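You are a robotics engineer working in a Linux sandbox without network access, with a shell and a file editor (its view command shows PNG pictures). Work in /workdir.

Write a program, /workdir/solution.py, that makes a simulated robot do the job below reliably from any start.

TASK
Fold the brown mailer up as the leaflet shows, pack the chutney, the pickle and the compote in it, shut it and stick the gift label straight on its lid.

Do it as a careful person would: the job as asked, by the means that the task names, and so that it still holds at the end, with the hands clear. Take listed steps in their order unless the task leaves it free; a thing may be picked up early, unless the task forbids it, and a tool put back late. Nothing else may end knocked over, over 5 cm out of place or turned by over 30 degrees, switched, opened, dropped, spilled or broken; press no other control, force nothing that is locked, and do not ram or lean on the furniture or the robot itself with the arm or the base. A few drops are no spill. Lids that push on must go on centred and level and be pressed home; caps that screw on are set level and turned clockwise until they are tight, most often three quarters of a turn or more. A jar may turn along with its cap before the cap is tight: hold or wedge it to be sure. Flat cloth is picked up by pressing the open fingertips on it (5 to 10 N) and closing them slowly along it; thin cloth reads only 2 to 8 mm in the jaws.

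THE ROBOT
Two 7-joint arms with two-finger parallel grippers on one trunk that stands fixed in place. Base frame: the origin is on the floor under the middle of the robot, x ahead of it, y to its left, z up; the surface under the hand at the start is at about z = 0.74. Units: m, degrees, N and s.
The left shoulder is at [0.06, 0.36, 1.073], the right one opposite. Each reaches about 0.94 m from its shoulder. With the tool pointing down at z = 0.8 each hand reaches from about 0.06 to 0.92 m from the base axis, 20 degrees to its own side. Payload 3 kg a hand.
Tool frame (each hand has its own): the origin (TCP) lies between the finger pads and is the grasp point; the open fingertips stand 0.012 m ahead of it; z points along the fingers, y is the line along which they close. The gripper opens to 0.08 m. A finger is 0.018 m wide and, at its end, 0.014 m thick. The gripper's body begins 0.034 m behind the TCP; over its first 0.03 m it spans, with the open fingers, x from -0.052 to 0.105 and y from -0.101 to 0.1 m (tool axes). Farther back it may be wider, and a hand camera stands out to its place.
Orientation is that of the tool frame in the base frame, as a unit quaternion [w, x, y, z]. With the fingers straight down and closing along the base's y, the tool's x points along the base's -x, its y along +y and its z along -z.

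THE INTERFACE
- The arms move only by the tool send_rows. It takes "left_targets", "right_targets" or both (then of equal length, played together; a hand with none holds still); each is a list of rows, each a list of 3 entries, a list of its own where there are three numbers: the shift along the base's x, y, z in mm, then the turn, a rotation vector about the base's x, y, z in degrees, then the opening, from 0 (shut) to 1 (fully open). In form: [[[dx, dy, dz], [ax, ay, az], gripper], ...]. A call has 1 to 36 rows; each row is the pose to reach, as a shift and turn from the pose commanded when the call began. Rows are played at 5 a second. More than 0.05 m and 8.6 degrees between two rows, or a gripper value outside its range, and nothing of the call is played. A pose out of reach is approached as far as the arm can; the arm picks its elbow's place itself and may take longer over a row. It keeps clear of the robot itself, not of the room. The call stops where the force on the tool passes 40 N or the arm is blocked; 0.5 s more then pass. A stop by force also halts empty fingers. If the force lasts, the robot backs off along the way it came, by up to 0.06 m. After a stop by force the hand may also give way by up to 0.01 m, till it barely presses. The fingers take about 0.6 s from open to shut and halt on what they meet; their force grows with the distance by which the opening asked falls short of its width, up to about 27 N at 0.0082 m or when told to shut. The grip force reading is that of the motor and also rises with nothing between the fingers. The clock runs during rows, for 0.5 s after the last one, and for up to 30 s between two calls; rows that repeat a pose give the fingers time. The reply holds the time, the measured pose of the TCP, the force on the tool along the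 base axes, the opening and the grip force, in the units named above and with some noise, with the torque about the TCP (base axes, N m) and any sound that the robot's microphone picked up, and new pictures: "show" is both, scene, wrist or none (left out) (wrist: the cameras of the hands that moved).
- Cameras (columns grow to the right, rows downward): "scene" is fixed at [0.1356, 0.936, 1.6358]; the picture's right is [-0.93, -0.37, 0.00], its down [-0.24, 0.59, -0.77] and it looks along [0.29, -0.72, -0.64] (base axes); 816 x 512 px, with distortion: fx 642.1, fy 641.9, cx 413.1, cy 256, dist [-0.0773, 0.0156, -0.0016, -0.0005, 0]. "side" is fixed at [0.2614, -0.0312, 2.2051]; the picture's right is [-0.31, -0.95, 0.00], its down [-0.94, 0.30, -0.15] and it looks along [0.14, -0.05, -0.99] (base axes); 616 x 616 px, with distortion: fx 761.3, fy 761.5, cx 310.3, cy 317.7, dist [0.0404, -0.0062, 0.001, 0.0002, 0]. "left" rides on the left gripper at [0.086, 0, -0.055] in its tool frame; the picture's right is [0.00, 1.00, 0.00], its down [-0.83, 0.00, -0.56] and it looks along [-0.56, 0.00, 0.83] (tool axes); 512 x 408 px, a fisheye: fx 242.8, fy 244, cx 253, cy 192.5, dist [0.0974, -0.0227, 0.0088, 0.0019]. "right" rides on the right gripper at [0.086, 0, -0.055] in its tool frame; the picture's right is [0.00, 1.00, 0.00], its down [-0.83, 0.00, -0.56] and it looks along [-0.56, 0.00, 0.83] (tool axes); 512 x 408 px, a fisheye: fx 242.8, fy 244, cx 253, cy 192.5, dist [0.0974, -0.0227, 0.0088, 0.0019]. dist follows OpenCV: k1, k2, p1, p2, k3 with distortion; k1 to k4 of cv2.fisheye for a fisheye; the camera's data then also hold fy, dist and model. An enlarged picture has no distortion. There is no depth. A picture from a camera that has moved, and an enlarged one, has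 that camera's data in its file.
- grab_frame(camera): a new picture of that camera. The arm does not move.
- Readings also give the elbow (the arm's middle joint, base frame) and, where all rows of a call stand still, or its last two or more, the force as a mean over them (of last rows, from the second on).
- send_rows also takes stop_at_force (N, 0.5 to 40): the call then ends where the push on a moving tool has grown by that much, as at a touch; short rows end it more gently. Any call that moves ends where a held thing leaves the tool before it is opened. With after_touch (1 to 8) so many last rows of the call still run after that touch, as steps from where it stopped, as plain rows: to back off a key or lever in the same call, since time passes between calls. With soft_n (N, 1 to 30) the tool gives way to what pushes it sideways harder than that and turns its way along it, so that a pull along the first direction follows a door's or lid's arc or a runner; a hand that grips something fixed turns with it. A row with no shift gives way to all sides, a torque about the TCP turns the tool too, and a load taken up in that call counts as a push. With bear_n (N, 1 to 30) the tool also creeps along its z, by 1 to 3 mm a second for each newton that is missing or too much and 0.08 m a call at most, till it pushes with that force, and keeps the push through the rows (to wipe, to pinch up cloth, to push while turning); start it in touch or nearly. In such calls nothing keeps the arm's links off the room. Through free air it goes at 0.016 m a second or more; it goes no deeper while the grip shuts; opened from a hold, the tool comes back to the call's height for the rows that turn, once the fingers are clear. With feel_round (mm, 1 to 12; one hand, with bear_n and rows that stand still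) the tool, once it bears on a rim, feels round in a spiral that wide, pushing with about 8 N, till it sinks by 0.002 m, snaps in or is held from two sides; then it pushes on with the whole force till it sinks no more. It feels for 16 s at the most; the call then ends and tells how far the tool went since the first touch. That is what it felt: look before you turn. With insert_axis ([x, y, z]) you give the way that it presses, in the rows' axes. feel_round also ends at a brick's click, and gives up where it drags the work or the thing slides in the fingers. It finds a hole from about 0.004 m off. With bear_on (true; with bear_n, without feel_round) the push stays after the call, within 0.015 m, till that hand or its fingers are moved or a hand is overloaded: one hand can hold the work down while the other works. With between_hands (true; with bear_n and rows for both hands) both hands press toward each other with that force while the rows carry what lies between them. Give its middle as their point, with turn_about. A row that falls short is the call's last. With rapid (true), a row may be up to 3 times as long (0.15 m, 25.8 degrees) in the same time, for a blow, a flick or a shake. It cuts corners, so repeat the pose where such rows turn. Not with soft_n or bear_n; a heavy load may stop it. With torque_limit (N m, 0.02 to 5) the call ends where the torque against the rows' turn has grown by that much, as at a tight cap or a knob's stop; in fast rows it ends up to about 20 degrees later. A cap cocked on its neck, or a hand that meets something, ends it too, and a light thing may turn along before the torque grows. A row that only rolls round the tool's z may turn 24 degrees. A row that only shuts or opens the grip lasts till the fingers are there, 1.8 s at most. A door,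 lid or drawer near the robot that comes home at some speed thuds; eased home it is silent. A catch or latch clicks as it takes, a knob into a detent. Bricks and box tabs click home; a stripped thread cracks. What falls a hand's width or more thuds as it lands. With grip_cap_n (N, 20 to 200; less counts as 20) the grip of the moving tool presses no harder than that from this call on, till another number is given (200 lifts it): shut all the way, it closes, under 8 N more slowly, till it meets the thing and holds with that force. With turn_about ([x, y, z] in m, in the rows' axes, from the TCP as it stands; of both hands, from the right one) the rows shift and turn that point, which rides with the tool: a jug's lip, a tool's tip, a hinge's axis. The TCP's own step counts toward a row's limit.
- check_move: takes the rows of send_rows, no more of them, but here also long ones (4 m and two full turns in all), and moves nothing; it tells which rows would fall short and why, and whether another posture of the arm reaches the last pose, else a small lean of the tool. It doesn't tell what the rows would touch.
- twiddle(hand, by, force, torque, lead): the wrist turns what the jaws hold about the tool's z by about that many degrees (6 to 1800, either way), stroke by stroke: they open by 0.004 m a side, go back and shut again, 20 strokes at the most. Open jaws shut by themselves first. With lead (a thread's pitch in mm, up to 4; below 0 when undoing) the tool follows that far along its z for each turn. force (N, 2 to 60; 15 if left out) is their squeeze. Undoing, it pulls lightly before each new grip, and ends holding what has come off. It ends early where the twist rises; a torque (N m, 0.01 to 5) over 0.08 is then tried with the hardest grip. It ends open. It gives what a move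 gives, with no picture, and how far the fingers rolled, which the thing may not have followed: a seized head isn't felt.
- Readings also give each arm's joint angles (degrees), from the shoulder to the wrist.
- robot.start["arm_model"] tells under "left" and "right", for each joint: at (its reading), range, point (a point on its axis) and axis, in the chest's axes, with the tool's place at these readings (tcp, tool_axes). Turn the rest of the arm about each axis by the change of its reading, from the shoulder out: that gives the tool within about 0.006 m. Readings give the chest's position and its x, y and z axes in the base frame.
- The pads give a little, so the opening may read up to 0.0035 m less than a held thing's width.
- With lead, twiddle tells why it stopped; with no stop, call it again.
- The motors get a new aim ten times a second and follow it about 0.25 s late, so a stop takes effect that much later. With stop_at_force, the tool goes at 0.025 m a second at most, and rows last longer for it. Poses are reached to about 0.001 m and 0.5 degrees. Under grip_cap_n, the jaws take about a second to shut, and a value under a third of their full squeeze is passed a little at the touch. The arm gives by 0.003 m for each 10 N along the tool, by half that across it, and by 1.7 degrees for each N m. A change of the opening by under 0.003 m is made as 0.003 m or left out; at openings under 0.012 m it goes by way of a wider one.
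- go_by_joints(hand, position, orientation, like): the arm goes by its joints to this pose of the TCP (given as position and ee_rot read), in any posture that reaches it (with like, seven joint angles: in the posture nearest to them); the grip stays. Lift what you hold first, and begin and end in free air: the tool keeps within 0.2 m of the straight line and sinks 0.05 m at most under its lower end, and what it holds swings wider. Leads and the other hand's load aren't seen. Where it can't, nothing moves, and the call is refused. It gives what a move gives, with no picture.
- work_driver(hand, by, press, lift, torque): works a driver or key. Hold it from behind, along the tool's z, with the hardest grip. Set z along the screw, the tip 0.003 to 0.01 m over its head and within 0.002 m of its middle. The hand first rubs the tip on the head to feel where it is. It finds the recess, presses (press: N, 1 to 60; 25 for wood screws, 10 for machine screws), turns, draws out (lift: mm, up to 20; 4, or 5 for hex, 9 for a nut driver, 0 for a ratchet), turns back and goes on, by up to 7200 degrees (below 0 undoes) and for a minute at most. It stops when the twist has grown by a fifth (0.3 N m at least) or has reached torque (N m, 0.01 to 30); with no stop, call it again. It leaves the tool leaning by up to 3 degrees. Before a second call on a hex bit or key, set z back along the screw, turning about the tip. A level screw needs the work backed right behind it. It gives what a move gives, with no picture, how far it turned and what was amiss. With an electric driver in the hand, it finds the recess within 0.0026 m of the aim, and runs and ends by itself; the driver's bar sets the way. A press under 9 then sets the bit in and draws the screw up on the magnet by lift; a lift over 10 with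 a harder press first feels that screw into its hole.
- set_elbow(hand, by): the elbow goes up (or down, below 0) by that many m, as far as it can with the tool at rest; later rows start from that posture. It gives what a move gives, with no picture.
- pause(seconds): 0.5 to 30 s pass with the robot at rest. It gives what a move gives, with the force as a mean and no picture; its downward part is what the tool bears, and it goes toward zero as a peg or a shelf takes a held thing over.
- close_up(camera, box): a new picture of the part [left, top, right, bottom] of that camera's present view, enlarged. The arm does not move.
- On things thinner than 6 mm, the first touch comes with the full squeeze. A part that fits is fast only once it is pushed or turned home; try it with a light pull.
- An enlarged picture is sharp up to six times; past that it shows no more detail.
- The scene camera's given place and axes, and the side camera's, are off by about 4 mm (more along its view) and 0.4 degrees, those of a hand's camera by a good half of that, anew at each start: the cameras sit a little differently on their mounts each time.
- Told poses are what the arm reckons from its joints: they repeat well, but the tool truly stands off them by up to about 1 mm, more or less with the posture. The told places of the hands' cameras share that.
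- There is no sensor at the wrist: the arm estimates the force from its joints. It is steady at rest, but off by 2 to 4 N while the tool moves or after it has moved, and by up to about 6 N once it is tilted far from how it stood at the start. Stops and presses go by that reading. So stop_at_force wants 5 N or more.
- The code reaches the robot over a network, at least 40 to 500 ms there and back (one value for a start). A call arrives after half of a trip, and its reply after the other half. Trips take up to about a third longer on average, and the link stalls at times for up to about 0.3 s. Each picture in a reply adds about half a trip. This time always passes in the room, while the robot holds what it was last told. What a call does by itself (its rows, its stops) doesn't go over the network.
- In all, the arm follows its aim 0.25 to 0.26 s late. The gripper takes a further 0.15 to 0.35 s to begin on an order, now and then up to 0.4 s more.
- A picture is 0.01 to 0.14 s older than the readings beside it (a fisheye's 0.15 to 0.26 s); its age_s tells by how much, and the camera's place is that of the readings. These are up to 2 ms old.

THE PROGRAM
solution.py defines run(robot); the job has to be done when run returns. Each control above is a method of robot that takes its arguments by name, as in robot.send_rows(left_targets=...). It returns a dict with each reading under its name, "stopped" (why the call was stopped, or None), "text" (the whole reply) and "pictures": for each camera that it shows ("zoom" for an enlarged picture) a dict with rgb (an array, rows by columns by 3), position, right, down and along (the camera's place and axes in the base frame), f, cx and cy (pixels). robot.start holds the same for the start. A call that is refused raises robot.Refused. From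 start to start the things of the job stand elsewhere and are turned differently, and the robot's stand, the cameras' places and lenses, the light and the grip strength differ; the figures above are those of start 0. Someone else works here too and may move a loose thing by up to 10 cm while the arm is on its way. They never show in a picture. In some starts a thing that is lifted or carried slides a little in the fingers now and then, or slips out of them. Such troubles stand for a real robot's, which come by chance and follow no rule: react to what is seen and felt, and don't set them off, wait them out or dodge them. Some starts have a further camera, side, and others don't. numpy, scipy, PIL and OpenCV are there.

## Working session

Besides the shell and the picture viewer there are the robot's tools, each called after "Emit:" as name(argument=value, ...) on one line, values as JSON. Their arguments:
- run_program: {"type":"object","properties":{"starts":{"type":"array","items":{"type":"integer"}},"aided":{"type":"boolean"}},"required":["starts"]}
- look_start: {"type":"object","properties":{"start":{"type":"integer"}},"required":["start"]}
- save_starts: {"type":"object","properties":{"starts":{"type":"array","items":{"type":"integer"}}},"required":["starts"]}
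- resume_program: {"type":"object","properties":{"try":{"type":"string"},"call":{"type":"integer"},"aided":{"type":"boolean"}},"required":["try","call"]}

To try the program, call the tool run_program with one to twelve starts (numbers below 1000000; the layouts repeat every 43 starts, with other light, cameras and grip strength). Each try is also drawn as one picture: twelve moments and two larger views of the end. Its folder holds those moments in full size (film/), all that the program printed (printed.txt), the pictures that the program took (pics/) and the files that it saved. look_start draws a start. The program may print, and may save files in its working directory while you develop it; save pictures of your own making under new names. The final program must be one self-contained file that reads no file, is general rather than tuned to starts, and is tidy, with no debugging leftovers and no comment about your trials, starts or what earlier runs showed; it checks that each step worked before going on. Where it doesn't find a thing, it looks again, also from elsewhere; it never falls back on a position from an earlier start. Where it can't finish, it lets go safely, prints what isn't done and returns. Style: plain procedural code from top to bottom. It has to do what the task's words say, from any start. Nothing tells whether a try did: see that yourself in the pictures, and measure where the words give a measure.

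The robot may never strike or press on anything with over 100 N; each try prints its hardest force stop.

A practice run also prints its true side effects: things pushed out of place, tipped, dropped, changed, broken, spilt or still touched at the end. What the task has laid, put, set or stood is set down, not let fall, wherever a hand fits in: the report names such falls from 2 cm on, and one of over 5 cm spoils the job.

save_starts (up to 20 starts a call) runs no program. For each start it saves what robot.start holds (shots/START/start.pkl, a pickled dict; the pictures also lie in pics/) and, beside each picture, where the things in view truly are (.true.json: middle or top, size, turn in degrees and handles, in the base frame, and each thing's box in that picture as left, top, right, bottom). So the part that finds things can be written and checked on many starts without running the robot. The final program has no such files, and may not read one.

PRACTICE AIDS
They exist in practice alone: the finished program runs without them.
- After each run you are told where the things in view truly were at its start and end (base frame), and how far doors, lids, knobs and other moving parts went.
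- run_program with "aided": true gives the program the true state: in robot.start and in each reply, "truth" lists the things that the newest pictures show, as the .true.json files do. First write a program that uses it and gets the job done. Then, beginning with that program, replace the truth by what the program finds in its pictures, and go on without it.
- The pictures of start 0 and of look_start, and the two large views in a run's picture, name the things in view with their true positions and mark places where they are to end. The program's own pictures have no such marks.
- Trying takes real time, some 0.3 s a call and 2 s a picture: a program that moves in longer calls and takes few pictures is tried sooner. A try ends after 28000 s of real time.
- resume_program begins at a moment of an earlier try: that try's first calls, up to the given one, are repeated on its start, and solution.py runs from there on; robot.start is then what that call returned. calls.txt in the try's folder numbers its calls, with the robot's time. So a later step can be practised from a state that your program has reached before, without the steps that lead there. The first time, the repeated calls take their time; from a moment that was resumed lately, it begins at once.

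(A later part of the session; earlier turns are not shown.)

```bash
cd /workdir && cat src/p6_fold.py
```

```text
# ---------------------------------------------------------------- folding the tray

def finger_pose(hand, x, y, z, opening, lean=0, finger=1):
    """Put the inner face of the outer (1) or inner (-1) fingertip at a point; y and lean count outward."""
    side = SIDE[hand]
    return pose_at((x, side * y, z), rx(-side * lean) @ DOWN, opening, (0, finger * side * opening / 2, 12))


def underside(angle, length):
    """A point on the underside of a raised flap, outward and upward from its crease."""
    return vec(0, 1.5) + length * along(angle) + 1.5 * along(angle - 90)


def hold_flat(hand):
    """Keep the blank pressed down with both open fingertips; they are set anew if it has moved."""
    side = SIDE[hand]
    y, lean = (160, 18) if S['folds'][hand + ' inner'] > 10 else (215, 12)
    for _ in range(4):
        pose = pose_at((0, side * y, 3), rx(-side * lean) @ rz(-90 * side) @ DOWN, 80)
        if np.linalg.norm(S[hand][0] - pose[0]) < 13:
            press_down(hand, 26)
            return
        hover(OTHER[hand], finger_pose(OTHER[hand], 0, 200, 135, 80, finger=0))
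        hover(hand, pose)
        move(hand, shifted(pose, (0, 0, 7)))
        touch_down(hand, pose, 26)
        observe([OTHER[hand]])
    raise RuntimeError('the blank could not be held down')


def lift_flap(hand, x, crease, length, bite):
    """Raise a flat flap by friction: a pad pushes on its edge and carries that up along its arc."""
    def pad(out, up, lean=3.5):
        return finger_pose(hand, x, crease + out, up, 80, lean)

    hover(hand, pad(length + 8, 7))
    move(hand, pad(length + 8, 7))
    if move(hand, pad(length + 6, 0.2), pad(length - bite, 0.2), speed=25):
        arc = [pad(*((length - bite) * along(angle) + (0, 0.2))) for angle in range(6, 67, 6)]
        move(hand, *arc, pad(*(length * along(66) + 6)), pad(length + 6, length * sin(66), 10))


def bend_flap(hand, x, crease, length, farthest, last_lean, last_opening):
    """Get a finger behind a raised flap and lay the flap over, so that it stays bent."""
    def pad(point, lean=20, opening=80):
        return finger_pose(hand, x, crease + point[0], point[1], opening, lean)

    def over(angle):
        return pad(underside(angle, np.interp(angle, (70, 110), (length - 12, 50))),
                   np.interp(angle, (70, 130), (20, last_lean)), np.interp(angle, (90, 130), (80, last_opening)))

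    hover(hand, pad((length + 10, 9)))
    move(hand, pad((length + 10, 9)))
    scoop = [pad(underside(angle, length) - np.interp(angle, (20, 65), (17, 12)) * along(70))
             for angle in np.arange(20, 66, 7.5)]
    if move(hand, *scoop, *map(over, [*range(75, farthest - 8, 10), farthest - 6, farthest - 3, farthest]), dwell=1):
        move(hand, *map(over, range(farthest - 10, 70, -12)), pad((40, 60)))


def inspect(hand, x, y, **expected):
    """Look down on the mailer from above a point; the folds named should have come to these angles."""
    hover(hand, finger_pose(hand, x, y, 135, 80, finger=0))
    S['folds'].update(expected)
    observe([hand], *expected)


def crease_flaps(hand):
    """Stand this side's ears up and start its inner wall, while the other hand holds the blank."""
    for name, x, crease, length, enough in ((hand + ' back ear', 92, 105, 62, 80),
                                            (hand + ' front ear', -92, 105, 62, 80),
                                            (hand + ' inner', 0, 184.5, 66, 18)):
        for attempt in range(6):
            hold_flat(OTHER[hand])
            if S['folds'][name] < 18:
                lift_flap(hand, x, crease, length, 4 + attempt % 3)
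                inspect(hand, max(x, -40), crease + 40, **{name: 29})
            else:
                bend_flap(hand, x, crease, length, 176, 12, 30)
                inspect(hand, max(x, -40), crease + 60, **{name: 91})
            if S['folds'][name] > enough:
                break
        else:
            raise RuntimeError(f'the {name} flap could not be creased')


def ear_pose(hand, way, wall, lean, opening, away=0):
    """Pinch pose on an upright ear of the back (way 1) or front (-1) wall, which is raised by `wall`."""
    out, up = vec(66.5, 1.5) + 50 * along(wall) + 42 * along(wall + 90) + away * along(90 - lean)
    return pose_at((way * out, SIDE[hand] * 105, up), ry(way * lean) @ DOWN, opening, (0, 0, 0))


def raise_wall(hand, name, lean, sweep, keep=False):
    """Pinch the wall's ear and turn with it. Unless told to keep it, ease it back and let go."""
    way, start = (1 if name == 'back' else -1), S['folds'][name]

    def pinch(wall, opening=0, away=0):
        return ear_pose(hand, way, wall, lean - (wall - start), opening, away)

    hover(hand, pinch(start, 40, 35))
    move(hand, pinch(start, 40, 35), pinch(start, 40))
    set_jaws(hand, 0, 4)
    raised = gap(hand) > 1.2 and move(hand, *map(pinch, np.linspace(start, start + sweep, 9)[1:]))
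    if raised and keep:
        return True
    if raised:
        move(hand, *map(pinch, np.linspace(start + sweep, 0.565 * (start + sweep) - 6, 5)[1:]))
    set_jaws(hand, 40, 2)
    move(hand, (S[hand][0] - 45 * S[hand][1][:, 2], S[hand][1], 40))
    return False


def crease_front_wall():
    """Bend the front wall up in strokes till it stays high enough for a finger to drag it."""
    for _ in range(5):
        hold_flat('left')
        start = S['folds']['front']
        sweep = min(87 - start, 64)
        raise_wall('right', 'front', sweep - 52, sweep)
        inspect('right', -40, 175, front=0.565 * (start + sweep) - 9)
        if S['folds']['front'] > 33:
            return
    raise RuntimeError('the front wall could not be creased')


def stand_back_wall():
    """Raise the back wall in strokes, as the hand can turn only so far; the last one keeps hold."""
    for _ in range(6):
        hold_flat('right')
        start = S['folds']['back']
        if start < 22:
            raise_wall('left', 'back', 50 + start / 8, 56)
        elif raise_wall('left', 'back', 56, 95 - start, keep=True):
            S['folds']['back'] = 91
            return
        hover('left', finger_pose('left', 20, 280, 135, 80, finger=0))
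        S['folds']['back'] = 0.565 * (start + 52) - 12
        observe(HANDS, 'back')
    raise RuntimeError('the back wall could not be raised')


def prong_pose(x, z, opening=55):
    """The right hand's fingers lie across the right ears; (x, z) is the front finger's lower inner edge."""
    return pose_at((x, -105, z), rx(78) @ rz(-90) @ DOWN, opening, (-9.5, -opening / 2, 3))


def front_ear_top(wall):
    """Where a finger lying on the front ear's upper corner touches it."""
    def edge(part):
        out, up = (64 - 13.5 * part) * along(wall) + (37.5 + 24.5 * part) * along(wall + 90)
        return vec(-66.5 - out, 1.5 + up)

    return edge(0.32) if wall < 61 else edge(0) + (9, 0)


def hold_both_walls():
    """Drag the front wall up by its ear with one finger; the other finger lands on the back ear."""
    inspect('right', -40, 200, front=S['folds']['front'])
    start = S['folds']['front']
    above = prong_pose(*front_ear_top(start) + (0, 25))
    go_by_joints('right', shifted(above, (0, -70, 110)), 10)
    move('right', shifted(above, (0, 0, 30)), above)
    move('right', prong_pose(*front_ear_top(start) - (0, 5.5)), speed=30)
    move('right', *(prong_pose(*front_ear_top(wall) - (0, 5.5)) for wall in np.linspace(start, 90, 9)[1:]), speed=60)
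    move('right', prong_pose(*front_ear_top(90) + (5, -6.5), 47), dwell=3)
    set_jaws('left', 40)
    move('left', shifted(S['left'], (0, 0, 35)), pose_at((-5, 125, 120), DOWN, 40))
    inspect('left', -20, 270, front=91, back=91)
    if min(S['folds']['front'], S['folds']['back']) < 85:
        raise RuntimeError('the front and back walls do not stay up')


def side_wall_point(outer, inner, length):
    """A point on the inner wall, given the directions of the outer and the inner wall."""
    return (vec(108.5, 1.5) + 69 * along(outer) + 7 * along(outer + 0.13 * (inner - outer))
            + length * along(inner))


def raise_side_wall(hand):
    """Pinch the upright inner wall and carry it up, which creases the outer wall."""
    def pinch(outer, opening=0):
        lean = np.interp(outer, (0, 40), (4, -10))
        return finger_pose(hand, 0, *side_wall_point(outer, 90 - lean, 44), opening, lean, 0)

    hover(hand, pinch(0, 50))
    move(hand, pinch(0, 50))
    set_jaws(hand, 0, 4)
    if gap(hand) > 1.2:
        move(hand, *map(pinch, [*np.linspace(0, 88, 8)[1:], 75, 60, 45]))
    set_jaws(hand, 50, 2)


def roll_in(hand):
    """With one finger behind the inner wall and one on the ridge, roll the wall over the ears."""
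    def behind(outer, inner, length):
        return side_wall_point(outer, inner, length) + 1.5 * along(inner - 90)

    def claw(outer, inner, length):
        point = behind(outer, inner, length)
        span = vec(108.5, 0) + underside(outer, 73) - point
        lean = max(0, np.degrees(np.arcsin(10 / np.linalg.norm(span)) - np.arctan2(span[1], span[0])))
        return finger_pose(hand, 0, *point, span @ along(-lean), lean, -1)

    ready = finger_pose(hand, 0, 195, 100, 66, 40, -1)
    hover(hand, ready)
    return (move(hand, ready, *(finger_pose(hand, 0, *behind(44, inner, 50), 66, 40, -1)
                                for inner in (100, 115, 130, 146)), claw(48, 148, 48), dwell=2)
            and move(hand, claw(65, 158, 48), claw(80, 170, 48), claw(88, 185, 48))
            and move(hand, claw(90, 205, 46), claw(90, 225, 46), claw(90, 243, 50), speed=60))


def latch(hand):
    """Crease the ridge with the palm; then draw the tabs toward their slots step by step, bearing down after each.

    The palm moves inward as it presses, since the ridge's edge does so too.
    """
    def astride(y, z, opening):
        return finger_pose(hand, 0, y, z, opening, finger=0)

    def clicks_home(opening):
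        move(hand, astride(116, 25, S[hand][2]), *[astride(116, 25, opening)] * 4, astride(116, 18, opening),
             speed=12, dwell=12)
        return S['clicks'] > 1

    S['clicks'] = 0
    for _ in range(3):
        move(hand, astride(99, 34, 22), astride(100, 34, 18), astride(101, 34, 14), speed=15, dwell=3)
        felt = SIDE[hand] * tip_of(hand)[1] + gap(hand) / 2
        S['place'][1] += SIDE[hand] * (felt - 109.2)  # the outer finger lies on the outer wall
        move(hand, astride(101, 35, 44), dwell=2)
        move(hand, astride(123, 34, 70), astride(123, 29, 70), astride(119, 24, 70), astride(116, 18, 70), speed=15)
        command('pause', seconds=5)
        latched = any(map(clicks_home, (34, 29, 24, 19, 14)))
        if latched:
            move(hand, astride(115, 18, gap(hand) + 12), astride(114, 16, gap(hand) + 12), speed=4, dwell=12)
        move(hand, astride(SIDE[hand] * tip_of(hand)[1], 34, 44), dwell=2)
        if latched:
            rise(hand, 80)
            return
    raise RuntimeError(f'the {hand} wall does not latch')


def fold_side(hand):
    """Crease the side's inner and outer wall, roll them over the ears and latch them."""
    outer, ridge, inner = (hand + ' ' + name for name in ('outer', 'ridge', 'inner'))
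    for _ in range(7):
        if S['folds'][outer] <= 30 and S['folds'][inner] <= 50:
            bend_flap(hand, 0, 184.5, 66, 150, 25, 80)
            inspect(hand, -20, 270, **{inner: 72})
        elif S['folds'][outer] <= 30:
            raise_side_wall(hand)
            S['folds'][inner] = 55
            inspect(hand, -20, 270, **{outer: 37})
        elif roll_in(hand):
            latch(hand)
            S['locked'] += [outer, ridge, inner, hand + ' front ear', hand + ' back ear', 'front', 'back']
            S['folds'].update(dict.fromkeys(S['locked'], 90))
            inspect(hand, -20, 270)
            return
        else:
            S['folds'].update({ridge: 6, inner: 72})
            inspect(hand, -20, 270, **{outer: 50})
    raise RuntimeError(f'the {hand} wall could not be rolled in')


def hold_left_ridge():
    def palm(y, z):
        return pose_at((0, y, z), rx(-12) @ DOWN, 80, (0, -30, -35))

    go_by_joints('left', palm(200, 200), 35, palm(107, 80))
    move('left', palm(107, 180), palm(107, 82))
    move('left', palm(114, 76), speed=25)
    touch_down('left', palm(114, 72), 14)


def crease_blank():
    for hand in HANDS:
        crease_flaps(hand)
    crease_front_wall()


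def stand_walls():
    stand_back_wall()
    hold_both_walls()


def fold_left():
    fold_side('left')
    move('right', shifted(S['right'], (0, 0, 15), 60), shifted(S['right'], (0, -70, 130), 60))
    go_by_joints('right', finger_pose('right', -20, 270, 170, 80, finger=0),
                 later=finger_pose('right', 0, *side_wall_point(88, 100, 44), 0, -10, 0))
    observe(['right'])


def fold_right():
    hold_left_ridge()
    observe(['right'])
    fold_side('right')
    move('left', shifted(S['left'], (0, -7, 12)))
    inspect('left', -20, 270)
```

```bash
cd /workdir && cat src/p0_base.py src/p3_robot.py
```

```text
"""Fold the mailer, pack three jars in it, shut it and stick the gift label on its lid.

Lengths are in mm and angles in degrees. The box frame has its origin on the table under the
middle of the mailer's base, with x toward the lid and y to the left. A hand's pose is a
tuple (TCP position, rotation matrix, opening) in the robot's base frame.
"""
import re

import cv2
import numpy as np
from scipy.optimize import least_squares
from scipy.spatial.transform import Rotation

TABLE = 740.0
HANDS = ('left', 'right')
SIDE = {'left': 1, 'right': -1}
OTHER = {'left': 'right', 'right': 'left'}
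DOWN = np.diag([-1.0, 1.0, -1.0])  # fingers down, closing along y, camera on the robot's side
S = {}  # what the program knows: last readings, commanded poses, the mailer's place and folds


# ---------------------------------------------------------------- geometry

def vec(*values):
    return np.array(values, float)


def sin(angle):
    return np.sin(np.radians(angle))


def cos(angle):
    return np.cos(np.radians(angle))


def along(angle):
    return vec(cos(angle), sin(angle))


def turn(rotation_vector):
    return cv2.Rodrigues(np.radians(np.array(rotation_vector, float)))[0]


def rx(angle):
    return turn((angle, 0, 0))


def ry(angle):
    return turn((0, angle, 0))


def rz(angle):
    return turn((0, 0, angle))


def turn_between(first, second):
    return np.degrees(Rotation.from_matrix(second @ first.T).as_rotvec())


def to_world(points, place=None):
    x, y, yaw = S['place'] if place is None else place
    return np.array(points, float) @ rz(yaw).T + (x, y, TABLE)


def to_box(points, place=None):
    x, y, yaw = S['place'] if place is None else place
    return (np.array(points, float) - (x, y, TABLE)) @ rz(yaw)


def pose_at(point, rotation=DOWN, opening=0, tip=(0, 0, 12)):
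    """The pose that puts the tool's point `tip` on a point of the box frame."""
    rotation = rz(S['place'][2]) @ rotation
    return to_world(point) - rotation @ vec(*tip), rotation, opening


# ---------------------------------------------------------------- moving the arms

def command(name, **arguments):
    reply = getattr(S['robot'], name)(**arguments)
    if 'left_position' in reply:
        S['last'] = reply
    S['clicks'] += sum(line.count('click') for line in reply['text'].split('\n') if line.startswith('heard'))
    return reply


def measured(hand):
    w, x, y, z = S['last'][hand + '_ee_rot']
    return np.array(S['last'][hand + '_position']) * 1000, Rotation.from_quat([x, y, z, w]).as_matrix()


def adopt_measured(hand):
    S[hand] = (*measured(hand), S[hand][2])


def force(hand):
    return np.array(S['last'][hand + '_contact_force']) @ rz(S['place'][2])


def gap(hand):
    return S['last'][hand + '_opening'] * 1000


def tip_of(hand, tip=(0, 0, 12)):
    position, rotation = measured(hand)
    return to_box(position + rotation @ vec(*tip))


def shifted(pose, shift=(0, 0, 0), opening=None):
    """The pose moved along the box's axes, maybe with another opening."""
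    return pose[0] + rz(S['place'][2]) @ vec(*shift), pose[1], pose[2] if opening is None else opening


def blend(first, second, part):
    return (first[0] + (second[0] - first[0]) * part, turn(turn_between(first[1], second[1]) * part) @ first[1],
            first[2] + (second[2] - first[2]) * part)


def as_rows(hand, poses):
    return [[(position - S[hand][0]).tolist(), turn_between(S[hand][1], rotation).tolist(),
             float(np.clip(opening / 80, 0, 1))] for position, rotation, opening in poses]


def timed(paths, speed):
    """Each hand's poses at five a second along its path."""
    rows = {hand: [] for hand in paths}
    for legs in zip(*(zip([S[hand]] + path, path) for hand, path in paths.items())):
        seconds = max(max(np.linalg.norm(b[0] - a[0]) / speed, np.linalg.norm(turn_between(a[1], b[1])) / 40)
                      for a, b in legs)
        count = max(int(np.ceil(seconds * 5 - 1e-6)), 1)
        for hand, (a, b) in zip(paths, legs):
            rows[hand] += [blend(a, b, (i + 1) / count) for i in range(count)]
    return rows


def play(rows):
    """Send the rows. If they are cut short, gives the hand at fault and the rows that are left."""
    while any(rows.values()):
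        chunk = {hand: poses[:36] for hand, poses in rows.items()}
        reply = command('send_rows', **{hand + '_targets': as_rows(hand, poses) for hand, poses in chunk.items()})
        S.update({hand: poses[-1] for hand, poses in chunk.items()})
        if reply['stopped']:  # the measured pose then counts as the commanded one, for both hands
            for hand in HANDS:
                adopt_measured(hand)
            stop = re.search(r'row (\d+) \((left|right) hand\)', reply['stopped'])
            row, hand = (int(stop[1]), stop[2]) if stop else (1, next(iter(rows)))
            return hand, {hand: poses[row - 1:] for hand, poses in rows.items()}
        short = re.findall(r'^(left|right).*out of reach', reply['text'], re.MULTILINE)
        for hand in short:
            adopt_measured(hand)
        if short:
            return short[0], {}
        rows = {hand: poses[36:] for hand, poses in rows.items()}
    return None, {}


def move_both(paths, speed=150, dwell=0):
    """Play equally long lists of poses, one list a hand. True unless a moving hand stopped or fell short.

    Two kinds of stop do no harm and the move is taken up again: a jolt on the hand that rests on the work,
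    whose hold is then renewed, and card that slips off open fingers.
    """
    resting = {hand: S[hand] for hand in HANDS if hand not in paths}
    paths = {hand: path + path[-1:] * dwell for hand, path in paths.items()}
    for _ in range(5):
        at_fault, paths = play(timed(paths, speed))
        slipped = at_fault and 'left the tool' in (S['last']['stopped'] or '')
        if slipped and at_fault == S['carrier']:
            S['carrier'] = None
        for hand, pose in resting.items():
            if np.linalg.norm(S[hand][0] - pose[0]) > 1.5:
                play(timed({hand: [pose]}, 15))
        if not (at_fault in resting or slipped and S[at_fault][2] > 5):
            break
    return at_fault is None


def move(hand, *poses, **options):
    return move_both({hand: list(poses)}, **options)


def rise(hand, height=90):
    return move(hand, shifted(S[hand], (0, 0, height)))


def set_jaws(hand, opening, dwell=3):
    return move(hand, shifted(S[hand], opening=opening), dwell=dwell)


def arm_chain(hand, angles):
    """The TCP's position and rotation, and a point on each joint's axis, for these joint angles."""
    model = S['arm_model'][hand]
    rotation, shift = np.array(S['last']['chest axes']).T, np.array(S['last']['chest position']) * 1000
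    joints = []
    for axis, point, change in zip(model['axis'], np.array(model['point']) * 1000, np.array(angles) - model['at']):
        joints.append(rotation @ point + shift)
        bend = turn(np.array(axis) * change)
        rotation, shift = rotation @ bend, shift + rotation @ (point - bend @ point)
    return rotation @ np.array(model['tcp']) * 1000 + shift, rotation @ np.array(model['tool_axes']).T, joints


def from_shoulder(hand, points):
    """Level distance from the hand's shoulder to points of the world."""
    return np.linalg.norm(np.array(points)[..., :2] - S['shoulder'][hand], axis=-1)


def swivel(hand, joints):
    """How far the elbow is swung outward from the upright plane through shoulder and wrist."""
    line, elbow = joints[5] - joints[1], joints[3] - joints[1]
    level = np.cross((0, 0, 1), line)
    upward = np.cross(line, level) / np.linalg.norm(line)
    return SIDE[hand] * np.degrees(np.arctan2(elbow @ level, elbow @ upward))


def solve_arm(hand, pose, elbow):
    """Joint angles for a pose, clear of their ends and with the elbow swung out by about `elbow`, and their cost."""
    low, high = np.array(S['arm_model'][hand]['range']).T

    def misses(angles):
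        position, rotation, joints = arm_chain(hand, angles)
        return np.r_[position - pose[0], 3 * turn_between(pose[1], rotation), 0.1 * (swivel(hand, joints) - elbow),
                     0.3 * np.maximum(18 - np.minimum(angles - low, high - angles), 0)]

    postures = [least_squares(misses, vec(0, 25, -10 * SIDE[hand], 130, 0, 25, roll), bounds=(low + 2, high - 2),
                              max_nfev=60) for roll in (-135, -45, 45)]
    best = min(postures, key=lambda posture: round(posture.cost, 1))
    return best.x, best.cost


def go_by_joints(hand, pose, elbow=20, later=None):
    """Go to a pose in free air, in a posture that leaves the arm room to move on, maybe to a later pose.

    The hand sags on its way to a very different posture, so such a way is taken higher up.
    """
    goal = solve_arm(hand, later or pose, elbow)[0]
    heights = [arm_chain(hand, angles)[0][2] for angles in np.linspace(S['last'][hand + '_joint angles'], goal, 9)]
    sag = max(np.linspace(heights[0], heights[-1], 9) - heights)
    lift = min(sag + 30, 130) * (sag > 20)
    if lift:
        rise(hand, lift)
    x, y, z, w = Rotation.from_matrix(pose[1]).as_quat()
    try:
        command('go_by_joints', hand=hand, position=((pose[0] + (0, 0, lift)) / 1000).tolist(),
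                orientation=[w, x, y, z], like=goal.tolist())
        S[hand] = (pose[0] + (0, 0, lift), pose[1], S[hand][2])
    except S['robot'].Refused:
        move(hand, shifted(pose, (0, 0, lift)))
    if lift:
        rise(hand, -lift)


def in_reach(hand, poses):
    return 'every row is in reach' in command('check_move', **{hand + '_targets': as_rows(hand, poses)})['text']


def look(*hands):
    """Fresh views from the hands' cameras, taken once the arms are at rest."""
    command('pause', seconds=0.5)
    return [make_view(hand, command('grab_frame', camera=hand)['pictures'][hand]) for hand in hands]


def raise_elbow(hand):
    """Rows can let the elbow sink toward the robot's middle or far out; this brings it back up."""
    if not -20 < swivel(hand, arm_chain(hand, S['last'][hand + '_joint angles'])[2]) < 60:
        command('set_elbow', hand=hand, by=0.3)


def hover(hand, pose, height=140):
    """Go up, then across to above the pose, with the TCP at least this high over the table."""
    position, rotation, opening = S[hand]
    level = max(TABLE + height, pose[0][2])
    above = vec(*pose[0][:2], level), pose[1], pose[2]
    move(hand, (vec(*position[:2], max(level, position[2])), rotation, opening), above, speed=220)
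    raise_elbow(hand)
    if np.linalg.norm(S[hand][0] - above[0]) > 35 and not move(hand, above):
        go_by_joints(hand, above)


def press_down(hand, newtons):
    """Lower the hand till it bears on what is under it with this force."""
    for _ in range(6):
        missing = newtons - (force(hand)[2] - S['unloaded'][hand])
        if abs(missing) < 3:
            return
        move(hand, shifted(S[hand], (0, 0, -np.clip(missing / 3.2, -5, 5))), speed=12)


def touch_down(hand, pose, newtons):
    """From just above a surface, bear on it at this pose."""
    S['unloaded'][hand] = force(hand)[2]
    move(hand, shifted(pose, (0, 0, -newtons / 5)), speed=15)
    press_down(hand, newtons)


def observe(hands, *doubtful):
    """Look at the mailer and update its place and folds; those named may be far from what was expected.

    If the model fits badly, the mailer is searched for, and the first hand looks again from higher up.
    """
    slack = {name: 3 for name, angle in S['folds'].items() if angle > 3}
    slack.update({name: 0.7 for name in S['locked']}, **dict.fromkeys(doubtful, 8))
    expected, fits = (S['place'], S['folds']), []
    for attempt in range(4):
        if attempt > 1:
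            rise(hands[0], 40)
        views = look(*hands)
        S['place'], S['folds'] = expected[0], dict(expected[1])
        if attempt % 2:
            S['place'] = search_mailer(views, 120, 30)
        if doubtful:
            S['place'] = fit_mailer(views, slack)[0]
        for name in doubtful:
            S['folds'][name] = scan_fold(views, name)
        place, folds, _, count, share = fit_mailer(views, slack)
        fits.append((share * (count > 25), place, folds))
        if fits[-1][0] > 0.8:
            break
    share, S['place'], S['folds'] = max(fits, key=lambda fit: fit[0])
    if share < 0.6:
        raise RuntimeError('the mailer is lost from sight')


def let_go():
    """Lower what a hand still carries till it rests, then open both hands and draw them clear."""
    hand = S['carrier']
    if hand:
        lowered = shifted(S[hand], (0, 0, TABLE + 40 - S[hand][0][2]))
        command('send_rows', stop_at_force=8, **{hand + '_targets': as_rows(hand, timed({hand: [lowered]}, 60)[hand])})
    for hand in HANDS:
        adopt_measured(hand)
    for hand in HANDS:
        set_jaws(hand, min(gap(hand) + 25, 80))
        move(hand, (S[hand][0] - 60 * S[hand][1][:, 2], *S[hand][1:]))
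        rise(hand)


def start_up(robot):
    S.update(robot=robot, last=robot.start, arm_model=robot.start['arm_model'], place=vec(500, 0, 0),
             folds=dict.fromkeys(PANELS, 0.0), mount={hand: np.zeros(6) for hand in HANDS}, white={},
             unloaded={}, locked=[], clicks=0, carrier=None)
    S.update({hand: (*measured(hand), gap(hand)) for hand in HANDS})
    S['shoulder'] = {hand: arm_chain(hand, S['arm_model'][hand]['at'])[2][1][:2] for hand in HANDS}
```

```bash
cd /workdir && cat src/p1_model.py src/p2_vision.py src/p2b_things.py
```

```text
# ---------------------------------------------------------------- the mailer's panels

def mirrored(half):
    return half + [(x, -y) for x, y in half[::-1]]


def cut_panels():
    """Each panel of the flat blank: parent, a point on its crease, outward direction, outline."""
    panels = {
        'base': (None, (0, 0), (1, 0), mirrored([(-66.5, 108.5), (66.5, 108.5)])),
        'back': ('base', (66.5, 0), (1, 0), mirrored([(66.5, 104.5), (135.5, 104.5)])),
        'front': ('base', (-66.5, 0), (-1, 0),
                  mirrored([(-124, 0), (-127.5, 8), (-135.5, 11.5), (-135.5, 104.5), (-66.5, 104.5)])),
        'lid': ('back', (135.5, 0), (1, 0), mirrored([(135.5, 97), (265.5, 97)])),
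        'tuck': ('lid', (265.5, 0), (1, 0),
                 mirrored([(265.5, 92), (307, 92), (317, 89.3), (324.3, 82), (327, 72)])),
    }
    ear = [(70.5, 105), (132, 105), (131.5, 141.5), (117, 167), (70.5, 167)]
    inner = [(64, 184.3), (60.8, 251), (47, 251), (47, 253.5), (22, 253.5), (22, 251)]
    wing = [(258.5, 97), (237, 156.5), (193, 156.5), (164, 138.5), (151, 126.5), (144, 117), (139.5, 106),
            (138.5, 97)]
    for hand, side in SIDE.items():
        for name, parent, crease, outline in (
                ('back ear', 'back', 105, ear),
                ('front ear', 'front', 105, [(-x, y) for x, y in ear]),
                ('outer', 'base', 108.5, [(67.5, 108.5), (67.5, 177.5), (-67.5, 177.5), (-67.5, 108.5)]),
                ('ridge', hand + ' outer', 177.5, [(64, 177.5), (64, 184.3), (-64, 184.3), (-64, 177.5)]),
                ('inner', hand + ' ridge', 184.3, inner + [(-x, y) for x, y in inner[::-1]]),
                ('wing', 'lid', 97, wing)):
            panels[hand + ' ' + name] = (parent, (0, side * crease), (0, side),
                                         [(x, side * y) for x, y in outline])
    return panels


def outline_marks(panels):
    """Points every few mm round each panel: panel number, place and direction of the edge."""
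    marks = []
    for number, panel in enumerate(panels.values()):
        corners = np.array(panel[3], float)
        for a, b in zip(corners, np.roll(corners, -1, 0)):
            length = np.linalg.norm(b - a)
            count = int(np.ceil(length / 4))
            marks += [(number, *(a + (b - a) * (i + 0.5) / count), *(b - a) / length) for i in range(count)]
    marks = np.array(marks)
    return marks[:, 0].astype(int), np.pad(marks[:, 1:3], ((0, 0), (0, 1))), np.pad(marks[:, 3:], ((0, 0), (0, 1)))


PANELS = cut_panels()
MARK_PANEL, MARK_POINT, MARK_DIRECTION = outline_marks(PANELS)


def panel_frames(folds):
    """Rotations and shifts that take each panel from the flat blank to its folded place."""
    frames = {None: (np.eye(3), np.zeros(3))}
    for name, (parent, crease, outward, _) in PANELS.items():
        rotation, shift = frames[parent]
        bend = turn(vec(outward[1], -outward[0], 0) * folds[name])
        pivot = vec(*crease, 1.5)
        frames[name] = rotation @ bend, shift + rotation @ (pivot - bend @ pivot)
    return [np.array([frames[name][i] for name in PANELS]) for i in (0, 1)]


def folded(points, panel, place, folds):
    """Where points of the flat blank, each on the panel of that number, are in the world."""
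    rotations, shifts = panel_frames(folds)
    return to_world(np.einsum('nij,nj->ni', rotations[panel], points) + shifts[panel], place)


# ---------------------------------------------------------------- seeing the mailer

def make_view(hand, picture):
    """A hand camera's picture with its pixels sorted into card (+1), table or floor (-1) and the rest (0)."""
    rgb = picture['rgb'].astype(np.float32) + 4
    shell = rgb[385:400, 200:300].mean((0, 1))  # the hand's white shell gives the camera's colour cast
    white = S['white'].setdefault(hand, shell)
    red, green, blue = np.log(cv2.GaussianBlur(rgb, (0, 0), 0.8) / white).transpose(2, 0, 1)
    warmth, yellowness = red - blue, 2 * green - red - blue
    card, floor = (warmth > 0.22) & (yellowness > 0.02), (warmth > 0.22) & (yellowness < -0.02)
    table = warmth < -0.12
    return {'hand': hand, 'rgb': rgb, 'white': white, 'brownness': warmth + 2 * yellowness, 'table': table,
            'kind': card.astype(np.float32) - (table | floor), 'lens': picture,
            'at': np.array(picture['position']) * 1000,
            'axes': np.array([picture['right'], picture['down'], picture['along']]).T}


def pixels(view, points, mount=None):
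    """Fisheye projection; `mount` is the camera's shift and turn off its told place."""
    mount = S['mount'][view['hand']] if mount is None else mount
    lens = view['lens']
    x, y, z = np.moveaxis(((points - view['at']) @ view['axes'] - mount[:3]) @ turn(mount[3:]), -1, 0)
    radius = np.hypot(x, y) + 1e-9
    angle = np.minimum(np.arctan2(radius, z), 1.7)
    scale = angle * np.polyval([*lens['dist'][::-1], 1], angle ** 2) / radius
    return np.stack([lens['cx'] + lens['f'] * x * scale, lens['cy'] + lens['fy'] * y * scale], -1)


def sample(image, places, outside=0):
    places = places.astype(np.float32)
    return cv2.remap(image, places[..., 0], places[..., 1], cv2.INTER_LINEAR, borderValue=(outside,) * 3)


def fill_panels(shape, outlines):
    """Mask of the panels, given the projected marks of one or more of their faces."""
    mask = np.zeros(shape, np.uint8)
    for outline in outlines:
        for number in range(len(PANELS)):
            cv2.fillPoly(mask, [np.round(outline[MARK_PANEL == number] * 16).astype(np.int32)], 1, shift=4)
    return mask


def model_mask(view, place, folds):
    faces = [pixels(view, folded(MARK_POINT + (0, 0, z), MARK_PANEL, place, folds)) for z in (0, 1.5, 3)]
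    return fill_panels(view['kind'].shape, faces), faces


def find_edges(view, place, folds, reach):
    """Match the model's silhouette with the card's edges within `reach` pixels of it.

    Gives the blank's points, their panels, the edge normals, the pixels found, and how many
    silhouette points lay in clear view.
    """
    mask, (lower, middle, upper) = model_mask(view, place, folds)
    ahead = pixels(view, folded(MARK_POINT + MARK_DIRECTION + (0, 0, 1.5), MARK_PANEL, place, folds)) - middle
    normal = ahead[:, ::-1] * (1, -1) / (np.linalg.norm(ahead, axis=1, keepdims=True) + 1e-9)
    normal = np.vstack([normal, -normal])
    mark = np.tile(np.arange(len(middle)), 2)
    on_top = ((upper - lower)[mark] * normal).sum(1) > 0
    start = np.where(on_top[:, None], upper[mark], lower[mark])

    def profile(image, offsets, outside=0):
        return sample(image, start[:, None] + normal[:, None] * offsets[..., None], outside)

    free = profile(mask.astype(np.float32), vec(2, 3.5, 5), 1).max(1) < 0.3
    mark, on_top, start, normal = mark[free], on_top[free], start[free], normal[free]
    if len(mark) == 0:
        return np.zeros((0, 3)), mark, normal, start, 0
    offsets = np.arange(-reach, reach + 0.1, 0.5)
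    inside, outside = (profile(view['kind'], offsets + d) for d in (-2.5, 2.5))
    drop = profile(view['brownness'], offsets - 1) - profile(view['brownness'], offsets + 1)
    score = np.where((inside > 0.7) & (outside < 0.1), drop * (1 - 0.3 * abs(offsets) / reach), 0)
    rough = offsets[score.argmax(1)]
    # The background's share of each pixel, which the card's shading doesn't change, gives the edge finely.
    colours = profile(view['rgb'], rough[:, None] + np.arange(-3.75, 4, 0.5), 1)
    card = colours[:, :3].mean(1, keepdims=True)
    foreign = colours - card * (colours * card).sum(2, keepdims=True) / (card ** 2).sum(2, keepdims=True)
    ground = foreign[:, -3:].mean(1, keepdims=True)
    share = (foreign[:, 3:-3] * ground).sum(2) / np.maximum((ground ** 2).sum(2), 1)
    found = start + normal * (rough + 2.5 - 0.5 * share.clip(-0.2, 1.2).sum(1))[:, None]
    good = score.max(1) > 0.12
    in_view = good | (abs(profile(view['kind'], vec(-3, 3))) > 0.7).all(1)
    points = MARK_POINT[mark] + np.outer(on_top, (0, 0, 3))
    return points[good], MARK_PANEL[mark][good], normal[good], found[good], in_view.sum()


def fit_mailer(views, slack, calibrate=False):
    """Fit the mailer's place, the folds named in `slack` (name: spread) and maybe the camera mounts.

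    Gives the place, the folds, the mounts, the number of edge points that agree and their share.
    """
    names = list(slack)
    first = np.r_[S['place'], [S['folds'][name] for name in names], np.zeros(12 * calibrate)]
    spread = np.r_[3, 3, 1.5, list(slack.values()), ([2.5] * 3 + [0.3] * 3) * 2 * calibrate]

    def unpack(values):
        mounts = dict(zip(HANDS, values[-12:].reshape(2, 6))) if calibrate else S['mount']
        return values[:3], {**S['folds'], **dict(zip(names, values[3:]))}, mounts

    def misses(values):
        place, folds, mounts = unpack(values)
        return np.concatenate([((pixels(view, folded(points, panel, place, folds), mounts[view['hand']]) - found)
                                * normal).sum(1) for view, (points, panel, normal, found, _) in zip(views, edges)])

    values = first.copy()
    for reach in (12, 7, 4, 3):
        place, folds, S['mount'] = unpack(values.copy())
        edges = [find_edges(view, place, folds, reach) for view in views]
        for softness in (reach / 2, reach / 4, reach / 5):
            miss = misses(values)
            slope = np.array([misses(values + step) - miss for step in np.eye(len(values)) * 0.01]).T / 0.01
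            weight = 0.3 / (1 + (miss / softness) ** 2) ** 2
            values = values - np.linalg.solve(slope.T * weight @ slope + np.diag(spread ** -2.0),
                                              slope.T @ (weight * miss) + (values - first) / spread ** 2)
    agree = (abs(misses(values)) < 1.5).sum()
    return (*unpack(values), agree, agree / max(sum(edge[4] for edge in edges), 1))


def scan_fold(views, name):
    """The angle of one fold at which the model covers most card and least background."""
    def cover(angle):
        return sum((model_mask(view, S['place'], {**S['folds'], name: angle})[0] * view['kind']).sum()
                   for view in views) - 40 * abs(angle - S['folds'][name]) ** 0.5

    return max(np.r_[S['folds'][name], 0:100:9], key=cover)


def plan_grid(centre, half, cell):
    """World points of a square grid on the table; rows run along x and columns along y."""
    steps = np.arange(-half, half + 1e-6, cell)
    x, y = np.meshgrid(centre[0] + steps, centre[1] + steps, indexing='ij')
    return np.stack([x, y, np.full_like(x, TABLE)], -1)


def search_mailer(views, reach, swing):
    """The place within `reach` mm and `swing` degrees where the mailer's shadow on the table fits best."""
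    cell, half = 4, 440
    x, y, yaw = S['place']
    grid = plan_grid((x, y), half + reach, cell)
    seen = [sample(view['kind'], pixels(view, grid)) for view in views]
    best = (-np.inf,)
    for trial in yaw + np.arange(-swing, swing + 1, 3):
        marks = folded(MARK_POINT, MARK_PANEL, (x, y, trial), S['folds'])
        score = 0
        for view, image in zip(views, seen):
            height = view['at'][2] - TABLE
            stretch = height / np.maximum(view['at'][2] - marks[:, 2:], 0.3 * height)
            shadow = view['at'][:2] + (marks - view['at'])[:, :2] * stretch - (x, y)
            mask = fill_panels((2 * half // cell + 1,) * 2, [(shadow[:, ::-1] + half) / cell]).astype(np.float32)
            score = score + cv2.matchTemplate(image, mask - cv2.blur(mask, (11, 11)), cv2.TM_CCORR)
        row, column = np.unravel_index(score.argmax(), score.shape)
        best = max(best, (score.max(), x + row * cell - reach, y + column * cell - reach, trial))
    return vec(*best[1:])


# ---------------------------------------------------------------- seeing the other things

JARS = ('chutney', 'pickle', 'compote')
JAR_HEIGHT, JAR_RADIUS = 45, 26
LABEL_HEIGHT, LABEL_LENGTH, LABEL_WIDTH = 75, 114, 76


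def disc(radius):
    return cv2.getStructuringElement(cv2.MORPH_ELLIPSE, (2 * int(radius) + 1,) * 2)


def white_patches(view, grid, cell, area):
    """White outlines of about this area on a level grid, and the grid's log colours as shares of white."""
    red, green, blue = np.log(sample(view['rgb'], pixels(view, grid), 4) / view['white']).transpose(2, 0, 1)
    whiteness = cv2.morphologyEx(np.minimum(red + 0.1, 2 * blue - red), cv2.MORPH_CLOSE, disc(3 / cell))
    outlines = [outline for level in (-0.5, -0.7, -0.3, -0.9, -0.1, 0.1, -1.1, 0.3) for outline in
                cv2.findContours((whiteness > level).astype(np.uint8), cv2.RETR_LIST, cv2.CHAIN_APPROX_NONE)[0]
                if abs(cv2.contourArea(outline) * cell ** 2 / area - 1) < 0.4]
    return outlines, red, green, blue


def find_jars(view, centre=(600, 100), half=600, cell=2, height=JAR_HEIGHT):
    """(x, y, hue) of each jar top: a white disc in a coloured ring. Hue 0 is red, 60 yellow."""
    grid = plan_grid(centre, half, cell) + (0, 0, height)
    outlines, red, green, blue = white_patches(view, grid, cell, 1050)
    directions = along(np.arange(0, 360, 10)).T / cell
    jars = []
    for outline in outlines:
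        middle, axes, _ = cv2.fitEllipse(outline)
        place = grid[0, 0, :2] + vec(*middle[::-1]) * cell
        if min(axes) < 0.85 * max(axes) or any(np.linalg.norm(jar[:2] - place) < JAR_RADIUS for jar in jars):
            continue
        top, ring, rim = (np.array([sample(colour, (middle + directions * radius)[None])[0]
                                    for colour in (red, green, blue)]) for radius in (12, 18, 22))
        if (rim[0] - rim[2] > 0.4).mean() > 0.7 and np.median(top[2]) - np.median(rim[2]) > 0.6:
            r, g, b = np.exp(np.median(ring, 1) - np.median(top, 1))
            jars.append(vec(*place, np.degrees(np.arctan2(3 ** 0.5 * (g - b), 2 * r - g - b))))
    return jars


def find_label(view, centre=(600, -100), half=600, cell=2, height=LABEL_HEIGHT):
    """(x, y, yaw) of a white rectangle of the label's size on a darker ground, or None."""
    grid = plan_grid(centre, half, cell) + (0, 0, height)
    outlines, _, _, blue = white_patches(view, grid, cell, LABEL_LENGTH * LABEL_WIDTH)
    for outline in outlines:
        body = cv2.morphologyEx(cv2.fillPoly(np.zeros(blue.shape, np.uint8), [outline], 1), cv2.MORPH_OPEN,
                                disc(12 / cell))
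        if not body.any():
            continue
        (column, row), sides, angle = cv2.minAreaRect(cv2.findNonZero(body))
        around = cv2.dilate(body, disc(14 / cell)) > cv2.dilate(body, disc(6 / cell))
        if (abs(np.sort(sides) * cell - (LABEL_WIDTH, LABEL_LENGTH)).max() < 9
                and np.median(blue[body > 0]) - np.median(blue[around]) > 0.6):
            yaw = (-angle + (90 if sides[0] > sides[1] else 0) + 90) % 180 - 90
            return vec(*(grid[0, 0, :2] + vec(row, column) * cell), yaw)
    return None
```

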